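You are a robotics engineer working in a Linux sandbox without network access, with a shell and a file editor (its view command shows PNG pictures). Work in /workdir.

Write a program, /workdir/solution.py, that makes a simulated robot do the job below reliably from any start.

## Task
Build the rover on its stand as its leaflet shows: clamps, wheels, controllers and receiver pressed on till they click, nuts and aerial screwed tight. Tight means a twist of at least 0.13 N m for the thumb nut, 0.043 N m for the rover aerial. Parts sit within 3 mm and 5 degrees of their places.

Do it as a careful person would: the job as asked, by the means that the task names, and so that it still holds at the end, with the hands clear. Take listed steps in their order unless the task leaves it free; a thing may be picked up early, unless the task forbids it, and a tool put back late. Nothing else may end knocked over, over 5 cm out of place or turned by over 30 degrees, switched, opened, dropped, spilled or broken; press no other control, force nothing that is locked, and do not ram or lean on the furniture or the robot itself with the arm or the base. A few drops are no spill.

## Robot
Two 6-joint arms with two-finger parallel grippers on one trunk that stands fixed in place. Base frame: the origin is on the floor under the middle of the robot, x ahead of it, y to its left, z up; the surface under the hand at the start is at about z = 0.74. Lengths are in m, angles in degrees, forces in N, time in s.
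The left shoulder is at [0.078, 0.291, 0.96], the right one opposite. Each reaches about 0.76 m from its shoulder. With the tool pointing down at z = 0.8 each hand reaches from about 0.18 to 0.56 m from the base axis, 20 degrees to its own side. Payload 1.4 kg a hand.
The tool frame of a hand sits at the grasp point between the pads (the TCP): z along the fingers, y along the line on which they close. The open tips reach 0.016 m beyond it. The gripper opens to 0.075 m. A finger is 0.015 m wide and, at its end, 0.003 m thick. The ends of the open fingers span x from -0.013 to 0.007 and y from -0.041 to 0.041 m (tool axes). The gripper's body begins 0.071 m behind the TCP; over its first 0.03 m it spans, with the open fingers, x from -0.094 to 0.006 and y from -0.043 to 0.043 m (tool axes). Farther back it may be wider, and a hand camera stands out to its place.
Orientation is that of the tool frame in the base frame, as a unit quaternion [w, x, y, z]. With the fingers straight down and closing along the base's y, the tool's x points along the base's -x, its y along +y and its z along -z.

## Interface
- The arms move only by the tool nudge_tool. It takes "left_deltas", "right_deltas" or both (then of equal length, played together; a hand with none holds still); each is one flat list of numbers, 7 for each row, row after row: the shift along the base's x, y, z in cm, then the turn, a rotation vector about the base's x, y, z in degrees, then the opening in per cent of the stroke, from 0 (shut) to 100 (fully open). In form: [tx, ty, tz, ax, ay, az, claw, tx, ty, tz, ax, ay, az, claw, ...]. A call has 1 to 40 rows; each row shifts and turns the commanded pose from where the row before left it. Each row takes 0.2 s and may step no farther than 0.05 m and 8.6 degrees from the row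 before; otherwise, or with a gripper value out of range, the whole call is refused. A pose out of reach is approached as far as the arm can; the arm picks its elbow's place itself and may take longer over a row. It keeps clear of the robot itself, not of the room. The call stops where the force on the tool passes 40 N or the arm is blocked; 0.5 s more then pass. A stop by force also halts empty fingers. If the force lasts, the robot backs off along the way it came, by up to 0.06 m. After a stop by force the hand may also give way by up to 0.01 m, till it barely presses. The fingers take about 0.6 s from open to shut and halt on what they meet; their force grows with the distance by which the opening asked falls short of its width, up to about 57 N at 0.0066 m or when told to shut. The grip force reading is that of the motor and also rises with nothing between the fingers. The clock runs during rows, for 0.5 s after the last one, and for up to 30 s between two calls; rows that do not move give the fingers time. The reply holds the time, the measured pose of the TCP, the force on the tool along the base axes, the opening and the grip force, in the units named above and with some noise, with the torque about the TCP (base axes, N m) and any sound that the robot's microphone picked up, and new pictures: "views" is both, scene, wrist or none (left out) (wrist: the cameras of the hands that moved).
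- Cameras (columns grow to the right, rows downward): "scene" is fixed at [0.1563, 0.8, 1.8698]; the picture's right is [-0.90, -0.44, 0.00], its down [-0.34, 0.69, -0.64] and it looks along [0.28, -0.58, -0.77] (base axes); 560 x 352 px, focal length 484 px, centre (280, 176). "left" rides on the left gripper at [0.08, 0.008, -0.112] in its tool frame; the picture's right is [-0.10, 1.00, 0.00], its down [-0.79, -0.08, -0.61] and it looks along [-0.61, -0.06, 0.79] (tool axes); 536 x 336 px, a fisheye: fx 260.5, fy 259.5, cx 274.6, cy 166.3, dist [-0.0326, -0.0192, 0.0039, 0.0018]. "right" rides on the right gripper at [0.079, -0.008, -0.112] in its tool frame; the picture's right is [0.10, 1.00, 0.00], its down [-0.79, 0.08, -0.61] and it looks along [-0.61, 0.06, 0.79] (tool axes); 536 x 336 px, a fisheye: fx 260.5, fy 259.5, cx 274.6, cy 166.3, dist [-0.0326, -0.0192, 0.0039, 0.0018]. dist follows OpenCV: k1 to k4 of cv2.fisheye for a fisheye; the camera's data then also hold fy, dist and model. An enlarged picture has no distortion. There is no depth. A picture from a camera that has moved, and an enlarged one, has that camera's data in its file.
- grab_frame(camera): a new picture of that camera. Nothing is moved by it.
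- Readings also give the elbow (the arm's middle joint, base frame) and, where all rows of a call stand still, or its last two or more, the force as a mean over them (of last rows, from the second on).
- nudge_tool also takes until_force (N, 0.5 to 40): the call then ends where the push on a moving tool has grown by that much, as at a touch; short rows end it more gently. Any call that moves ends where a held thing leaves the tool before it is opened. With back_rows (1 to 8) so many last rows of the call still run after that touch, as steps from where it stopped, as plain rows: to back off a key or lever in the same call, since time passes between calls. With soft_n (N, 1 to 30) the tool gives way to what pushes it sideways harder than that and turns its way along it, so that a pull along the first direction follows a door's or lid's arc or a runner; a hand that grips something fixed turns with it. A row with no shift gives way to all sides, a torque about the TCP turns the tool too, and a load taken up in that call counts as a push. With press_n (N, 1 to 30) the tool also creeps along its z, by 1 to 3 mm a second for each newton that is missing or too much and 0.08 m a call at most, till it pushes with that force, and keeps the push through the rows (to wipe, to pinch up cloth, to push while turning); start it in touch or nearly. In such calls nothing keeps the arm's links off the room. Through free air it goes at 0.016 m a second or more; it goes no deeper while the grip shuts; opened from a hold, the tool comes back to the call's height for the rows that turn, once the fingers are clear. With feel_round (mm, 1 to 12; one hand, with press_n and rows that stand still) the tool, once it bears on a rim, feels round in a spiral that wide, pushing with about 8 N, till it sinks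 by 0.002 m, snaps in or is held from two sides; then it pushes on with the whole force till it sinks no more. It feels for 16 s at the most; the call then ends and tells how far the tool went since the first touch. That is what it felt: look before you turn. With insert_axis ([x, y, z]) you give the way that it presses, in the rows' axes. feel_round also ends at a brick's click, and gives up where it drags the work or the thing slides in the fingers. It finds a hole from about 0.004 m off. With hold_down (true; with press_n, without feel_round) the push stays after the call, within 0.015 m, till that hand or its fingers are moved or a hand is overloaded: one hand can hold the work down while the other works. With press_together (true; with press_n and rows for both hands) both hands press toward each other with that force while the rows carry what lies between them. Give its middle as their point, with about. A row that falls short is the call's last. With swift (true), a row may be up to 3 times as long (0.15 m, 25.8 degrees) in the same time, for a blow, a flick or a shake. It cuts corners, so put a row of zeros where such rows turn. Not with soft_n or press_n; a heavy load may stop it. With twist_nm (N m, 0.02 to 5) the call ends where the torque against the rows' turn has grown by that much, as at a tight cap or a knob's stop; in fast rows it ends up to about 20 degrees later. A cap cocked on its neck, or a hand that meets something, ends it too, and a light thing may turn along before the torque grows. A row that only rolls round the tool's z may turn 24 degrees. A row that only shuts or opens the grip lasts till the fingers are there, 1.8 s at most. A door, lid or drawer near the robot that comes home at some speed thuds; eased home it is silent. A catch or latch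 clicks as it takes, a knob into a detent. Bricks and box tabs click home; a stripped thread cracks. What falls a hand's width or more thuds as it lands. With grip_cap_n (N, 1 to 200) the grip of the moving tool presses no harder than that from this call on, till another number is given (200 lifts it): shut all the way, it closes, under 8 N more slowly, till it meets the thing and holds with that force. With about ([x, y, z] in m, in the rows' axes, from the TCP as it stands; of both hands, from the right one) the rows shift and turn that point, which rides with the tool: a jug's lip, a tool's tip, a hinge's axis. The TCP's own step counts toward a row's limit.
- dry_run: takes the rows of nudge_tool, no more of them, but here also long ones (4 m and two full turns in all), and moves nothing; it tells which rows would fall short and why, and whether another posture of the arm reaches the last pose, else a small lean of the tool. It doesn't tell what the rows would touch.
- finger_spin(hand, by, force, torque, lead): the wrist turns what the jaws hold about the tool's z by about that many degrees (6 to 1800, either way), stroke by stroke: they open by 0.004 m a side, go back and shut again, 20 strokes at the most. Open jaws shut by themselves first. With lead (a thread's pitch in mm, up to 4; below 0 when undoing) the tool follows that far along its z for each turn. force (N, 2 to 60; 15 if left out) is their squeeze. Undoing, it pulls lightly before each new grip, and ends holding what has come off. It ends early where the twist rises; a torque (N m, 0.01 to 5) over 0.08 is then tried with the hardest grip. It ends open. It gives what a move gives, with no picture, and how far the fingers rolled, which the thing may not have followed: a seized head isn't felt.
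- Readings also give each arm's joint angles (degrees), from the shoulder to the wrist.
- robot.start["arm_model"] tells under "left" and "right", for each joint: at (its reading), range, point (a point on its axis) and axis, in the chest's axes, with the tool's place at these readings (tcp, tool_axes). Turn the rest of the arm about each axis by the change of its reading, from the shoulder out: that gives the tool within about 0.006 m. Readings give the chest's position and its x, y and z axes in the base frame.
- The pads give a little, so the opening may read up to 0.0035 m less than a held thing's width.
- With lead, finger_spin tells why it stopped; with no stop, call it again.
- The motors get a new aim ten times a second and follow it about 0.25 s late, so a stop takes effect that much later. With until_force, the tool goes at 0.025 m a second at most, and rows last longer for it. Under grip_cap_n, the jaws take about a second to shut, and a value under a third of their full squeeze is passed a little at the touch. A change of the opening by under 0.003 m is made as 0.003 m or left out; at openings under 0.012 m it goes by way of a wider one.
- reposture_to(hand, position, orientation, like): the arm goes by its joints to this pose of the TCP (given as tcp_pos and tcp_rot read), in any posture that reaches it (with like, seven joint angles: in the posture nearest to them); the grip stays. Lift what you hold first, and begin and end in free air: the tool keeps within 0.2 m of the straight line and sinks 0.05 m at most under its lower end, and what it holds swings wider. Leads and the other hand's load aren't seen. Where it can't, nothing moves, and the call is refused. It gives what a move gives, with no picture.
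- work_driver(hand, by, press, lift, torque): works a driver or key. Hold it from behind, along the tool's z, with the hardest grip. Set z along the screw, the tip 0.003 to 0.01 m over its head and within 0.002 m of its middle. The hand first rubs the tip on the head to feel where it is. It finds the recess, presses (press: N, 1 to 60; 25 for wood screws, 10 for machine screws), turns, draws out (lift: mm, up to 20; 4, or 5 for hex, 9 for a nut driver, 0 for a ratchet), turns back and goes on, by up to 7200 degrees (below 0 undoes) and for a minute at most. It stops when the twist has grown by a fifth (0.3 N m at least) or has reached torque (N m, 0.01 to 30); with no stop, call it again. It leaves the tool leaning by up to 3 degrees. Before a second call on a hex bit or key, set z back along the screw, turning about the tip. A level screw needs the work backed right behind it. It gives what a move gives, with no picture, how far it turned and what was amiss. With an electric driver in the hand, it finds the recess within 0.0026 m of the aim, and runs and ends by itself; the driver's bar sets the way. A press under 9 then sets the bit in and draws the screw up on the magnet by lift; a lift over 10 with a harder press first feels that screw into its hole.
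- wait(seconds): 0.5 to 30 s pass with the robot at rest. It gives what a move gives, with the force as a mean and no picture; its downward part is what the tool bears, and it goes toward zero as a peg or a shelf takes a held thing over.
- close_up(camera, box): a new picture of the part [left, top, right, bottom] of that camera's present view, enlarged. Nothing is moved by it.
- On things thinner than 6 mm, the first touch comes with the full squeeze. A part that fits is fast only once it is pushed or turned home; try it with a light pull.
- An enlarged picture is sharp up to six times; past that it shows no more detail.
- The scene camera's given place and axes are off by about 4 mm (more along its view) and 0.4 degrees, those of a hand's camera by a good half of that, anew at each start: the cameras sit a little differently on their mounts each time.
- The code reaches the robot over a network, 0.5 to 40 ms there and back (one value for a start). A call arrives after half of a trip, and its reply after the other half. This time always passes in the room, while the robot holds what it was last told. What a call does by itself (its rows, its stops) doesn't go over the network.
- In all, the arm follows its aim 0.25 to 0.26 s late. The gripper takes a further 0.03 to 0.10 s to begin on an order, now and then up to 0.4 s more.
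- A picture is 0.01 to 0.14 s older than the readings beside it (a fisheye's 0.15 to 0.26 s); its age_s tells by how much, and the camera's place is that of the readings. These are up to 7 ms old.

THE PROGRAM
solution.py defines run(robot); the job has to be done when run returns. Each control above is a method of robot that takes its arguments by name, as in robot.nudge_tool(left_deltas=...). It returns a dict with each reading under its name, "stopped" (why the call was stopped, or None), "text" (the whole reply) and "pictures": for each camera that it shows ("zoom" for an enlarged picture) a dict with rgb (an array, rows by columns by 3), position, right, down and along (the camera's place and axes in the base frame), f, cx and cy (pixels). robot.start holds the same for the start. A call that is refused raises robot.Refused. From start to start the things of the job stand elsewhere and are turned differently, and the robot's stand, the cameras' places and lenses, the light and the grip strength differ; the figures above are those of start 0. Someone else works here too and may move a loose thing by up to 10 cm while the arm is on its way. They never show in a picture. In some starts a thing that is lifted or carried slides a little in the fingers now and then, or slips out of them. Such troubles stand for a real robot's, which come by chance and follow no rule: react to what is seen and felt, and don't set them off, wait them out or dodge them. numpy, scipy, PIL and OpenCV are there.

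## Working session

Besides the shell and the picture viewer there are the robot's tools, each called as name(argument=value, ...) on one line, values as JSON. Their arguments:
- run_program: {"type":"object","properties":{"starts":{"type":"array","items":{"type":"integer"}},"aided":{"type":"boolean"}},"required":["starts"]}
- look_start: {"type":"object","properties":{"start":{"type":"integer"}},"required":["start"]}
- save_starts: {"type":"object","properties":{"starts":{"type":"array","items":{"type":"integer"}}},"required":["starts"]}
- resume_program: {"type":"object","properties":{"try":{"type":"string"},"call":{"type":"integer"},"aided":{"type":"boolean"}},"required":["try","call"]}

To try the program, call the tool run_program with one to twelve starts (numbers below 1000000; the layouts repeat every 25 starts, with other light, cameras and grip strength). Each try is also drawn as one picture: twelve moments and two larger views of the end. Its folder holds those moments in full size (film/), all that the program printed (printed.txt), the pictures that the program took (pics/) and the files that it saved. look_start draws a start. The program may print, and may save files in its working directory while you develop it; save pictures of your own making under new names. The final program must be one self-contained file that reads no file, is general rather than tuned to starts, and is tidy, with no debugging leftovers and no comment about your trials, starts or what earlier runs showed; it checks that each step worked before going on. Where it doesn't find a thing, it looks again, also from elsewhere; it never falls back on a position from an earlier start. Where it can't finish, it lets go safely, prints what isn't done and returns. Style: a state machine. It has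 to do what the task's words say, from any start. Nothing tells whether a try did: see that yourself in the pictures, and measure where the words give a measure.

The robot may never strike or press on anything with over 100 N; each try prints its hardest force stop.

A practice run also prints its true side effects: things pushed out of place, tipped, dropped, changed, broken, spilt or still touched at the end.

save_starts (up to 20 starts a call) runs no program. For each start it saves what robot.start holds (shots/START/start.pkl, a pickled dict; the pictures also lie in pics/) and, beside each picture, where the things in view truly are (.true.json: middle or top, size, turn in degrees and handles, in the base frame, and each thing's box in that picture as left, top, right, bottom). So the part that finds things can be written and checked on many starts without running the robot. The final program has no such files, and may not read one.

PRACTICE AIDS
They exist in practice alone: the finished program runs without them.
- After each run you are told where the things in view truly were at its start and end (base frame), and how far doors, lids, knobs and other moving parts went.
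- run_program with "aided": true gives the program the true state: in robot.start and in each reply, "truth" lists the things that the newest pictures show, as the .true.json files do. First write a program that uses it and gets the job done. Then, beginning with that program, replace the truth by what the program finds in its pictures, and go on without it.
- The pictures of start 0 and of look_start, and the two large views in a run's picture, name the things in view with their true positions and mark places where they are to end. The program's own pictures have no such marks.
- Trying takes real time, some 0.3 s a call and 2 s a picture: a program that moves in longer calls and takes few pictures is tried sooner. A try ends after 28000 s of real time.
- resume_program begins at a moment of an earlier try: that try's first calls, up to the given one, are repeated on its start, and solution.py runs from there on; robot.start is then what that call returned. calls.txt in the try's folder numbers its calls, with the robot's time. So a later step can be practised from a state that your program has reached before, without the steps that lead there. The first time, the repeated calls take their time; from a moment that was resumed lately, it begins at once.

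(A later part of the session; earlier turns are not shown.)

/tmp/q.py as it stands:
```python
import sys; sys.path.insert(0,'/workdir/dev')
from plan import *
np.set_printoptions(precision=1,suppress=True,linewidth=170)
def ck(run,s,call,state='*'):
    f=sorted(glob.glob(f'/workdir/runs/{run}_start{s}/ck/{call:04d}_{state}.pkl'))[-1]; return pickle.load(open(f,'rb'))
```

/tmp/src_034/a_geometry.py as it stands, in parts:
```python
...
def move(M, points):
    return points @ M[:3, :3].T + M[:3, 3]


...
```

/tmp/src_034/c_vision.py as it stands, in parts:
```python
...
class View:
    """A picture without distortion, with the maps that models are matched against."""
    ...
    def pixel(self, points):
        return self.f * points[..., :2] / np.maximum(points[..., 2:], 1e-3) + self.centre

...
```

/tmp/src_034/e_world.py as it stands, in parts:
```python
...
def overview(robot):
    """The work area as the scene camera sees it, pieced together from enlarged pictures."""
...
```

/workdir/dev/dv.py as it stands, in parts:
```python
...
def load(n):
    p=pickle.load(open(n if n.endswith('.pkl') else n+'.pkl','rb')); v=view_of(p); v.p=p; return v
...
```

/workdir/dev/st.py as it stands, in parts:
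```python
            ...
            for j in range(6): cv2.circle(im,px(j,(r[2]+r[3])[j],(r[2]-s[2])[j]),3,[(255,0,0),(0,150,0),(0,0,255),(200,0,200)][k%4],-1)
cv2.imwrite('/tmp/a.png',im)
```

View /workdir/runs/035_start107/film.png

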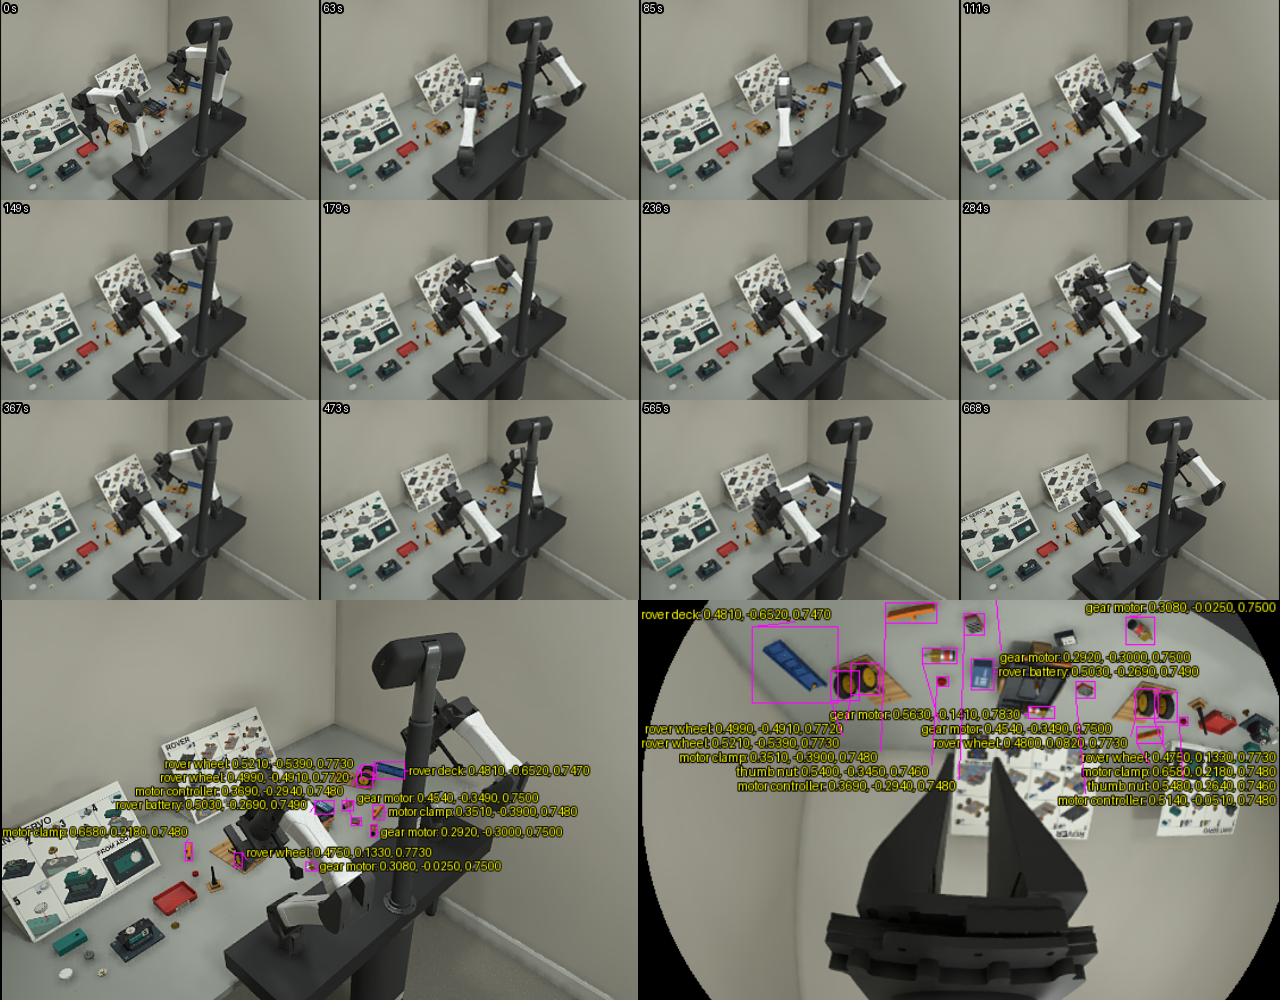

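```bash
cd /workdir; ls shots | tr '\n' ' '; python - <<'EOF'
import glob,re,json,numpy as np
rows=[]
for f in sorted(glob.glob('/workdir/runs/0[23]*_start*/log.txt')):
    s=int(f.split('start')[1].split('/')[0].split('_')[0]); ch=None
    for l in open(f):
        m=re.search(r'found (\w+) \[([^\]]*)\] ([\d.]+)',l)
        if m:
            p=np.array(m.group(2).split(),float)
            if m.group(1)=='chassis': ch=p
            elif ch is not None: rows.append((m.group(1),s%25,s,f.split('/')[3][:3],*(p-ch)[:2].round(),p[0].round(),float(m.group(3)),l.split()[0]))
print(len(rows))
for r in sorted(rows,key=lambda r:-r[4])[:60]: print(r)
print('y ends')
seen=set()
for r in sorted(rows,key=lambda r:-abs(r[5])):
    if (r[0],r[1]) not in seen and len(seen)<25: print(r); seen.add((r[0],r[1]))
EOF
```

```text
0 1 10 11 2 3 4 5 6 7 8 9 1631
('battery', 16, 16, '032', np.float64(320.0), np.float64(-97.0), np.float64(880.0), 0.32, '[63')
('battery', 16, 16, '032', np.float64(313.0), np.float64(-103.0), np.float64(873.0), 0.32, '[1162')
('battery', 16, 16, '032', np.float64(312.0), np.float64(-102.0), np.float64(873.0), 0.31, '[1105')
('battery', 16, 16, '032', np.float64(312.0), np.float64(-101.0), np.float64(873.0), 0.31, '[1174')
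('battery', 16, 16, '032', np.float64(311.0), np.float64(-103.0), np.float64(871.0), 0.31, '[1091')
('battery', 16, 16, '032', np.float64(310.0), np.float64(-103.0), np.float64(870.0), 0.32, '[1067')
('battery', 16, 16, '032', np.float64(309.0), np.float64(-108.0), np.float64(869.0), 0.34, '[1137')
('battery', 16, 16, '032', np.float64(309.0), np.float64(-103.0), np.float64(869.0), 0.32, '[1199')
('battery', 16, 16, '032', np.float64(309.0), np.float64(-103.0), np.float64(869.0), 0.32, '[1212')
('battery', 6, 31, '025', np.float64(300.0), np.float64(-101.0), np.float64(847.0), 0.3, '[56')
('aerial', 7, 107, '035', np.float64(295.0), np.float64(-14.0), np.float64(789.0), 0.36, '[174')
('battery', 6, 81, '029', np.float64(288.0), np.float64(-84.0), np.float64(835.0), 0.34, '[153')
('battery', 6, 81, '029', np.float64(287.0), np.float64(-84.0), np.float64(834.0), 0.31, '[65')
('aerial', 3, 28, '025', np.float64(286.0), np.float64(131.0), np.float64(833.0), 0.29, '[921')
('battery', 6, 81, '029', np.float64(286.0), np.float64(-83.0), np.float64(833.0), 0.29, '[123')
('battery', 16, 16, '032', np.float64(284.0), np.float64(-143.0), np.float64(844.0), 0.3, '[168')
('battery', 16, 16, '032', np.float64(283.0), np.float64(-143.0), np.float64(843.0), 0.31, '[101')
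('battery', 16, 16, '032', np.float64(283.0), np.float64(-143.0), np.float64(844.0), 0.3, '[135')
('battery', 16, 16, '032', np.float64(279.0), np.float64(-144.0), np.float64(840.0), 0.31, '[220')
('receiver', 13, 13, '032', np.float64(278.0), np.float64(59.0), np.float64(832.0), 0.35, '[1110')
('receiver', 13, 13, '032', np.float64(277.0), np.float64(-167.0), np.float64(830.0), 0.52, '[1244')
('receiver', 13, 13, '032', np.float64(276.0), np.float64(-185.0), np.float64(829.0), 0.5, '[1358')
('aerial', 10, 35, '025', np.float64(274.0), np.float64(25.0), np.float64(825.0), 0.71, '[1361')
('receiver', 13, 13, '032', np.float64(264.0), np.float64(-140.0), np.float64(818.0), 0.29, '[1423')
('receiver', 13, 13, '032', np.float64(260.0), np.float64(-167.0), np.float64(813.0), 0.56, '[1123')
('aerial', 7, 107, '035', np.float64(258.0), np.float64(237.0), np.float64(751.0), 0.32, '[112')
('aerial', 10, 35, '025', np.float64(254.0), np.float64(-227.0), np.float64(806.0), 0.51, '[1376')
('receiver', 13, 13, '032', np.float64(253.0), np.float64(-140.0), np.float64(807.0), 0.28, '[1222')
('controller', 5, 105, '034', np.float64(252.0), np.float64(-169.0), np.float64(801.0), 0.33, '[8')
('receiver', 13, 13, '032', np.float64(248.0), np.float64(-143.0), np.float64(801.0), 0.32, '[1261')
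('receiver', 13, 13, '032', np.float64(248.0), np.float64(-144.0), np.float64(801.0), 0.28, '[1374')
('receiver', 13, 13, '032', np.float64(247.0), np.float64(-144.0), np.float64(800.0), 0.34, '[1292')
('receiver', 13, 13, '032', np.float64(242.0), np.float64(-225.0), np.float64(795.0), 0.3, '[1327')
('nut', 6, 56, '028', np.float64(241.0), np.float64(63.0), np.float64(792.0), 0.51, '[2289')
('receiver', 13, 13, '032', np.float64(241.0), np.float64(-224.0), np.float64(795.0), 0.32, '[1283')
('nut', 6, 56, '028', np.float64(240.0), np.float64(60.0), np.float64(792.0), 0.54, '[2310')
('nut', 6, 56, '028', np.float64(239.0), np.float64(59.0), np.float64(791.0), 0.38, '[2065')
('nut', 6, 56, '028', np.float64(239.0), np.float64(61.0), np.float64(791.0), 0.33, '[2449')
('nut', 6, 56, '028', np.float64(238.0), np.float64(60.0), np.float64(790.0), 0.44, '[2119')
('receiver', 13, 13, '032', np.float64(235.0), np.float64(-218.0), np.float64(788.0), 0.3, '[1315')
('controller', 24, 99, '034', np.float64(235.0), np.float64(-349.0), np.float64(792.0), 0.64, '[12')
('aerial', 7, 107, '035', np.float64(234.0), np.float64(662.0), np.float64(728.0), 0.29, '[143')
('receiver', 13, 13, '032', np.float64(233.0), np.float64(-142.0), np.float64(786.0), 0.37, '[1182')
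('receiver', 13, 13, '032', np.float64(230.0), np.float64(-217.0), np.float64(783.0), 0.29, '[1158')
('clamp', 24, 99, '034', np.float64(230.0), np.float64(305.0), np.float64(787.0), 0.86, '[12')
('receiver', 13, 13, '032', np.float64(229.0), np.float64(-217.0), np.float64(782.0), 0.3, '[1145')
('controller', 24, 99, '034', np.float64(228.0), np.float64(-358.0), np.float64(786.0), 0.46, '[90')
('aerial', 0, 25, '025', np.float64(226.0), np.float64(7.0), np.float64(822.0), 0.32, '[810')
('aerial', 0, 25, '025', np.float64(226.0), np.float64(7.0), np.float64(822.0), 0.34, '[853')
('receiver', 8, 133, '035', np.float64(226.0), np.float64(-229.0), np.float64(830.0), 0.59, '[95')
('aerial', 10, 35, '025', np.float64(224.0), np.float64(-119.0), np.float64(776.0), 0.4, '[1391')
('aerial', 10, 35, '025', np.float64(223.0), np.float64(-47.0), np.float64(774.0), 0.3, '[1369')
('controller', 24, 99, '034', np.float64(221.0), np.float64(-358.0), np.float64(779.0), 0.41, '[106')
('aerial', 0, 25, '025', np.float64(219.0), np.float64(-9.0), np.float64(814.0), 0.37, '[783')
('aerial', 0, 25, '025', np.float64(219.0), np.float64(-8.0), np.float64(814.0), 0.33, '[883')
('aerial', 0, 25, '025', np.float64(218.0), np.float64(596.0), np.float64(814.0), 0.69, '[929')
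('battery', 10, 35, '025', np.float64(217.0), np.float64(264.0), np.float64(769.0), 0.79, '[6')
('battery', 10, 60, '028', np.float64(217.0), np.float64(264.0), np.float64(774.0), 0.81, '[13')
('battery', 10, 85, '029', np.float64(215.0), np.float64(263.0), np.float64(775.0), 0.8, '[12')
('clamp', 12, 12, '032', np.float64(215.0), np.float64(254.0), np.float64(758.0), 0.67, '[11')
y ends
('aerial', 7, 107, '035', np.float64(234.0), np.float64(662.0), np.float64(728.0), 0.29, '[143')
('controller', 22, 22, '032', np.float64(-13.0), np.float64(615.0), np.float64(479.0), 0.32, '[83')
('aerial', 0, 25, '025', np.float64(218.0), np.float64(596.0), np.float64(814.0), 0.69, '[929')
('controller', 4, 104, '034', np.float64(15.0), np.float64(-557.0), np.float64(571.0), 0.53, '[8')
('nut', 4, 54, '028', np.float64(15.0), np.float64(-544.0), np.float64(579.0), 0.66, '[13')
('controller', 8, 133, '035', np.float64(51.0), np.float64(541.0), np.float64(656.0), 0.62, '[3')
('deck', 2, 102, '034', np.float64(42.0), np.float64(-513.0), np.float64(640.0), 0.49, '[99')
('controller', 5, 55, '028', np.float64(30.0), np.float64(511.0), np.float64(576.0), 0.39, '[952')
('deck', 24, 99, '034', np.float64(-59.0), np.float64(-509.0), np.float64(499.0), 0.47, '[819')
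('nut', 2, 77, '029', np.float64(-142.0), np.float64(507.0), np.float64(456.0), 0.96, '[8')
('deck', 5, 105, '034', np.float64(-117.0), np.float64(-505.0), np.float64(432.0), 0.72, '[8')
('controller', 0, 100, '034', np.float64(28.0), np.float64(503.0), np.float64(630.0), 0.8, '[11')
('deck', 11, 86, '029', np.float64(58.0), np.float64(-493.0), np.float64(615.0), 0.86, '[573')
('deck', 19, 19, '032', np.float64(-27.0), np.float64(-491.0), np.float64(528.0), 0.71, '[13')
('deck', 1, 51, '028', np.float64(42.0), np.float64(-490.0), np.float64(647.0), 0.76, '[13')
('deck', 16, 216, '033', np.float64(18.0), np.float64(-489.0), np.float64(571.0), 0.67, '[12')
('nut', 22, 222, '033', np.float64(-124.0), np.float64(-487.0), np.float64(375.0), 0.9, '[12')
('deck', 7, 57, '028', np.float64(-23.0), np.float64(-480.0), np.float64(479.0), 0.72, '[11')
('nut', 9, 59, '028', np.float64(-28.0), np.float64(-480.0), np.float64(580.0), 0.59, '[13')
('deck', 17, 17, '032', np.float64(10.0), np.float64(-479.0), np.float64(566.0), 0.61, '[16')
('nut', 15, 15, '032', np.float64(-105.0), np.float64(478.0), np.float64(444.0), 0.92, '[10')
('deck', 3, 78, '029', np.float64(-59.0), np.float64(-475.0), np.float64(487.0), 0.57, '[10')
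('deck', 21, 21, '032', np.float64(-59.0), np.float64(-474.0), np.float64(487.0), 0.71, '[10')
('deck', 13, 13, '032', np.float64(62.0), np.float64(-473.0), np.float64(615.0), 0.7, '[10')
('battery', 16, 16, '032', np.float64(-3.0), np.float64(-473.0), np.float64(557.0), 0.48, '[1248')
```

```bash
cd /workdir; cut -c1-170 runs/035_start104/log.txt | grep -v "see .* found" | head -60;  cut -c1-170 runs/035_start133/log.txt | head -70
```

```text
[0 0s] STATE survey None None
[8 6s]    found chassis [556.29  14.77 773.21] 0.65
[8 6s]    found rack [ 501.31 -303.47  740.01] 0.65
[8 6s]    found rack [509.81 315.85 739.84] 0.5
[8 6s]    found holder [483.04 459.12 740.49] 0.92
[8 6s]    found deck [ 621.09 -417.28  739.94] 0.5
[8 6s]    found nut [362.72 344.82 739.81] 0.96
[8 6s]    found receiver [380.66 162.47 740.34] 0.78
[8 6s]    found motor [ 514.05 -190.13  749.74] 0.69
[8 6s]    found clamp [ 324.86 -217.71  747.91] 0.65
[8 6s]    found motor [522.96 155.29 750.11] 0.62
[8 6s]    found motor [428.8  108.86 750.05] 0.61
[8 6s]    found motor [ 581.83 -176.65  749.72] 0.59
[8 6s]    found controller [ 376.16 -379.81  739.99] 0.58
[8 6s]    found controller [ 571.22 -541.61  739.82] 0.53
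[8 6s] STATE calibrate None None
[54 131s]    found battery [626.01 151.51 739.44] 0.73
[54 131s]    found clamp [719.91 411.24 748.04] 0.46
[95 192s] STATE tidy None None
[95 192s] STATE drag None None
[98 199s]    evidence clamp 0.0 0.83
[98 199s] STATE plan None None
[98 199s] STATE tidy None None
[98 199s] STATE drag None None
[101 207s]    evidence wheel 1.5 0.0
[101 207s]    evidence wheel 1.5 0.0
[101 207s] STATE plan None None
[101 207s] STATE tidy None None
[101 207s] STATE drag None None
[104 217s]    evidence wheel 1.5 0.0
[104 217s]    evidence wheel 1.5 0.0
[104 217s]    evidence deck 0.0 -0.84
[104 217s] STATE plan None None
[104 217s] STATE tidy None None
[104 217s] STATE drag None None
[107 228s]    evidence receiver 0.0 1.0
[107 228s] STATE plan None None
[107 228s] STATE tidy None None
[107 228s] STATE drag None None
[113 244s] STATE search None None
[115 248s]    found nut [ 572.   -522.75  739.66] 0.82
[126 265s]    found controller [ 666.31 -188.63  740.05] 0.61
[126 265s] STATE plan None None
[126 265s] STATE tidy None None
[126 265s] STATE choose None None
[126 265s] STATE finish None None
[0 0s] STATE survey None None
[3 8s]    found chassis [ 604.78 -126.38  772.67] 0.43
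[3 8s]    found rack [573.97 186.64 739.96] 0.67
[3 8s]    found holder [709.56 308.94 740.07] 0.61
[3 8s]    found motor [683.73  27.56 750.47] 0.73
[3 8s]    found motor [526.47  27.73 749.83] 0.73
[3 8s]    found controller [655.57 414.68 739.98] 0.62
[3 8s]    found receiver [ 572.16 -258.92  740.08] 0.36
[3 8s] STATE calibrate None None
[8 31s]   see fingers found 0.49 sure 0.0 surprise 0.5 moved [ 0.04  0.02  0.03  1.52 -0.25  0.24]
[11 34s]   see chassis found 0.72 sure 0.0 surprise 1.7 moved [-3.87  0.79  4.19 -2.88 -6.28  8.23]
[14 41s]   see chassis found 0.78 sure 0.0 surprise 1.0 moved [ 0.13  0.09 -0.06  0.07 -1.39  0.14]
[17 46s]   see chassis found 0.72 sure 0.0 surprise 2.3 moved [0.33 0.49 0.51 0.57 2.   0.09]
[19 50s]   see chassis found 0.7 sure 0.0 surprise 1.9 moved [ 0.    0.06 -0.12 -0.47 -1.56 -1.09]
[21 54s]   see chassis found 0.76 sure 0.0 surprise 3.2 moved [ 0.05  0.06 -0.09 -1.15 -1.51 -0.76]
[24 58s]   see chassis found 0.76 sure 0.0 surprise 1.5 moved [ 0.03  0.05 -0.16 -1.13 -0.91  0.64]
[27 63s]   see chassis found 0.75 sure 0.0 surprise 1.8 moved [ 0.03  0.06  0.07 -0.42  1.3  -0.61]
[30 69s]   see chassis found 0.7 sure 0.0 surprise 1.1 moved [-0.02 -0.06  0.07  0.8   0.45  0.35]
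[34 80s]   see fingers found 0.52 sure 0.0 surprise 2.9 moved [-0.25  0.02  0.05 -3.07 -1.71 -0.49]
[36 82s]   see chassis found 0.77 sure 0.0 surprise 0.2 moved [ 0.01 -1.68 -0.22  1.51  4.27  2.82]
[38 88s]   see chassis found 0.74 sure 0.0 surprise 0.5 moved [ 0.04  0.06  0.06  0.01 -0.84 -0.45]
[40 93s]   see chassis found 0.74 sure 0.0 surprise 2.4 moved [-0.33  0.75  0.4  -1.7   1.66 -1.09]
[42 98s]   see chassis found 0.72 sure 0.0 surprise 0.5 moved [ 0.07 -0.   -0.11  0.65  0.04 -0.39]
[44 102s]   see chassis found 0.75 sure 0.0 surprise 1.9 moved [ 0.01  0.06 -0.11  0.68 -0.95 -0.45]
[46 106s]   see chassis found 0.75 sure 0.0 surprise 1.1 moved [-0.01 -0.17  0.01 -0.28 -0.17  0.46]
[48 110s]   see chassis found 0.79 sure 0.0 surprise 1.4 moved [ 0.    0.03  0.14 -0.38  0.7   0.42]
[51 115s]   see chassis found 0.77 sure 0.0 surprise 0.5 moved [ 0.04  0.01 -0.03  0.31 -0.37  0.21]
[53 121s]   see round found 0.0 sure 0.0 surprise 0.0 moved [0. 0. 0. 0. 0. 0.]
[53 121s]    found rack [ 545.45 -414.    739.4 ] 0.69
[53 121s]    found motor [ 521.56 -300.73  749.91] 0.84
[53 121s]    found nut [ 418.12 -390.12  739.57] 0.83
[53 121s]    found clamp [ 424.89 -294.84  747.86] 0.79
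[53 121s]    found clamp [ 413.32 -118.74  747.36] 0.76
[53 121s]    found motor [665.97  18.38 749.8 ] 0.62
[53 121s]    found controller [ 486.1  -213.03  739.91] 0.52
[55 131s]   see round found 0.0 sure 0.0 surprise 0.0 moved [0. 0. 0. 0. 0. 0.]
[58 134s]   see round found 0.0 sure 0.0 surprise 0.0 moved [0. 0. 0. 0. 0. 0.]
[58 134s]    found battery [ 687.71 -284.18  741.91] 0.7
[62 139s]   see round found 0.0 sure 0.0 surprise 0.0 moved [0. 0. 0. 0. 0. 0.]
[64 143s]   see round found 0.0 sure 0.0 surprise 0.0 moved [0. 0. 0. 0. 0. 0.]
[66 146s]   see round found 0.0 sure 0.0 surprise 0.0 moved [0. 0. 0. 0. 0. 0.]
[66 146s]    found deck [ 446.32 -573.94  740.02] 0.38
[68 149s]   see round found 0.0 sure 0.0 surprise 0.0 moved [0. 0. 0. 0. 0. 0.]
[70 152s]   see round found 0.0 sure 0.0 surprise 0.0 moved [0. 0. 0. 0. 0. 0.]
[72 154s]   see round found 0.0 sure 0.0 surprise 0.0 moved [0. 0. 0. 0. 0. 0.]
[76 165s]   see round found 0.0 sure 0.0 surprise 0.0 moved [0. 0. 0. 0. 0. 0.]
[79 168s]   see round found 0.0 sure 0.0 surprise 0.0 moved [0. 0. 0. 0. 0. 0.]
[82 176s]   see round found 0.0 sure 0.0 surprise 0.0 moved [0. 0. 0. 0. 0. 0.]
[86 183s]   see round found 0.0 sure 0.0 surprise 0.0 moved [0. 0. 0. 0. 0. 0.]
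[86 183s]    found nut [361.1  206.18 739.4 ] 0.93
[86 183s] STATE tidy None None
[86 183s] STATE drag None None
[89 190s]   see deck found 0.48 sure 0.41 surprise 7.2 moved [-0.37 -0.26  3.72  4.82 -1.75 -5.02]
[89 190s]   see deck found 0.63 sure 0.55 surprise 1.0 moved [-0.88  0.38  3.71  0.53  1.95  3.02]
[89 190s]    evidence deck 0.0 -0.72
[89 190s]   see deck found 0.55 sure 0.52 surprise 0.3 moved [-0.45 -0.16  0.03  0.08 -0.04 -0.54]
[89 190s] STATE plan None None
[89 190s] STATE tidy None None
[89 190s] STATE drag None None
[91 197s]   see motor found 0.86 sure 0.85 surprise 0.7 moved [ 0.   -0.24  0.36  2.43 -3.34 -0.45]
[91 197s]   see controller found 0.86 sure 0.75 surprise 2.1 moved [ 0.01 -0.06 -3.09  1.34 -3.18  1.41]
[91 197s]   see battery found 0.84 sure 0.71 surprise 2.9 moved [ 0.22 -0.35 -2.43  2.57 -1.2  -1.61]
[91 197s]   see receiver found 0.38 sure 0.17 surprise 7.6 moved [ -0.04   0.15 -10.31  -8.97  -2.83  -1.41]
[91 197s]   see receiver found 0.39 sure 0.18 surprise 10.7 moved [18.71  5.76 -8.01 -5.27  3.   -4.17]
[93 202s]   see receiver found 0.51 sure 0.08 surprise 2.9 moved [ 0.05 -0.19 -2.42  9.35 -1.31 -1.15]
[93 202s]   see receiver found 0.57 sure 0.13 surprise 18.5 moved [ -5.55  16.97   0.46  -5.12 -11.09   9.66]
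[93 202s] STATE search None None
[95 206s]   see round found 0.0 sure 0.0 surprise 0.0 moved [0. 0. 0. 0. 0. 0.]
[95 206s]    found receiver [ 830.45 -355.71  739.9 ] 0.59
[95 206s] STATE plan None None
```

```bash
cd /workdir; cat > /tmp/t10.py <<'EOF'
exec(open('/tmp/q.py').read())
import re
from PIL import Image
ims=[]
for f in ['034_start99','034_start100','034_start101','034_start102','034_start103','034_start105','034_start106','034_start108','034_start109']:
    rgb,fo,c,P=pickle.load(open(f'/workdir/runs/{f}/overview.pkl','rb')); v=View(rgb,fo,c,P)
    ch=np.array(re.search(r'found chassis \[([^\]]*)\]',open(f'/workdir/runs/{f}/log.txt').read()).group(1).split(),float)/1000
    xs=np.arange(0.36,0.05,-0.001); ys=np.arange(0.32,-0.32,-0.0015)
    X,Y=np.meshgrid(xs,ys,indexing='ij'); pts=np.c_[X.ravel()+ch[0],Y.ravel()+ch[1],np.full(X.size,TABLE)]
    uv=v.pixel(move(inv(P),pts)).reshape(*X.shape,2).astype(np.float32)
    im=cv2.remap(rgb,uv[...,0],uv[...,1],cv2.INTER_LINEAR)
    for x in (0.1,0.15,0.2,0.25,0.3): r=int((0.36-x)/0.001); im[r,::4]=(255,0,0)
    for y in (-0.2,-0.1,0,0.1,0.2): r=int((0.32-y)/0.0015); im[::4,r]=(255,0,0)
    cv2.putText(im,f,(5,15),0,0.5,(255,255,0),1); ims.append(im)
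Image.fromarray(np.vstack([np.hstack(ims[i:i+3]) for i in (0,3,6)])).save('/tmp/a.png')
EOF
python /tmp/t10.py
```

```text
(no output)
```

View /tmp/a.png

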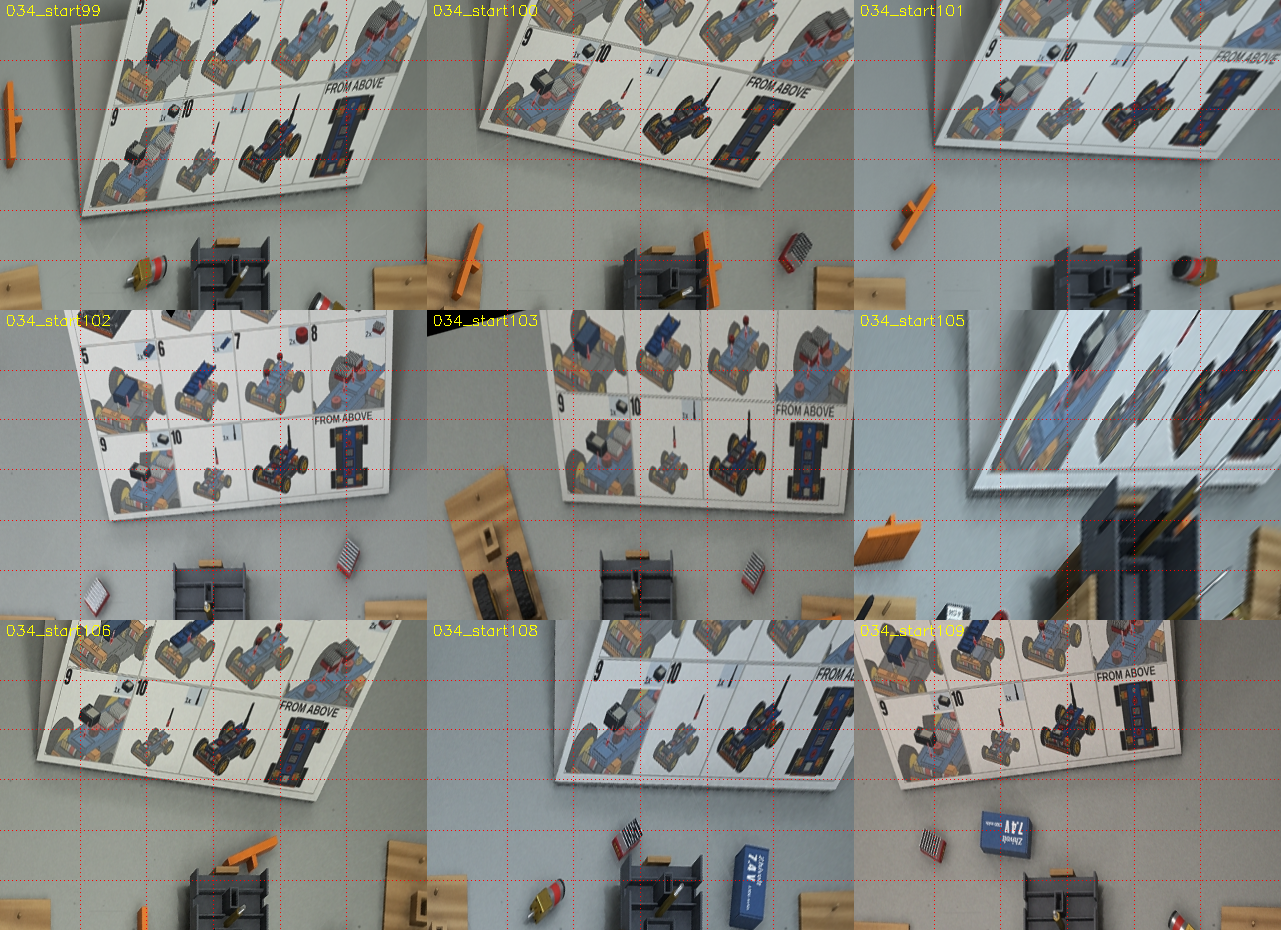

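```bash
cd /workdir; python - <<'EOF'
import glob,re,json,numpy as np
seen={}
for f in sorted(glob.glob('/workdir/runs/0[23]*_start*/log.txt')):
    s=int(f.split('start')[1].split('/')[0].split('_')[0]); ch=None
    for l in open(f):
        if 'STATE tidy' in l or 'STATE choose' in l: break
        m=re.search(r'found (\w+) \[([^\]]*)\] ([\d.]+)',l)
        if m:
            p=np.array(m.group(2).split(),float)
            if m.group(1)=='chassis': ch=p
            elif ch is not None:
                d=(p-ch)[:2]
                if d[0]>150 or d[1]>470: seen.setdefault((s%25,m.group(1),int(d[1]//60)),[]).append((int(d[0]),int(d[1]),float(m.group(3))))
for k in sorted(seen): print(k,seen[k])
EOF
grep -n "CONTENTS" src/*.py | head
```

```text
(0, 'controller', 8) [(27, 503, 0.8)]
(2, 'nut', 8) [(-139, 498, 0.62), (-138, 500, 0.73), (-143, 501, 0.63), (-141, 507, 0.96), (-142, 495, 0.93)]
(4, 'clamp', 6) [(167, 403, 0.88), (166, 399, 0.77), (167, 404, 0.82), (171, 401, 0.89), (164, 395, 0.45), (163, 396, 0.46)]
(5, 'controller', -3) [(251, -168, 0.33)]
(5, 'controller', 8) [(30, 505, 0.32)]
(6, 'battery', -2) [(300, -100, 0.3), (287, -83, 0.31)]
(7, 'clamp', 6) [(155, 387, 0.85), (156, 391, 0.82), (160, 393, 0.79), (159, 392, 0.81), (155, 390, 0.5)]
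(8, 'controller', 9) [(50, 541, 0.62)]
(10, 'battery', 4) [(216, 263, 0.79), (216, 264, 0.81), (215, 262, 0.8)]
(11, 'receiver', 7) [(-167, 472, 0.69), (-162, 471, 0.67)]
(12, 'clamp', 4) [(215, 253, 0.67)]
(13, 'controller', -5) [(185, -271, 0.4)]
(15, 'nut', 7) [(-104, 477, 0.92)]
(16, 'battery', -2) [(319, -96, 0.32)]
(18, 'clamp', 5) [(152, 335, 0.67)]
(18, 'deck', -7) [(176, -419, 0.6)]
(19, 'clamp', -5) [(182, -289, 0.87)]
(22, 'controller', 10) [(-13, 614, 0.32)]
(24, 'clamp', 5) [(229, 304, 0.86)]
(24, 'controller', -6) [(234, -348, 0.64)]
src/b_models.py:113:CONTENTS = {'rack': [('wheel', pose(rx(-90), (0, y * MM, 33 * MM))) for y in (-26, 26)],
src/e_world.py:73:    return MODELS[name] + [s.moved(M) for inner, M in CONTENTS.get(name, []) for s in MODELS[inner]]
src/g_job.py:216:        for name, M in sorted(CONTENTS.get(thing.name, []), key=lambda held: -paint_match(view, MODELS[held[0]], seen @ held[1], ())):
src/i_machine.py:96:        if {*names, *CONTENTS} & set(self.missing()):
```

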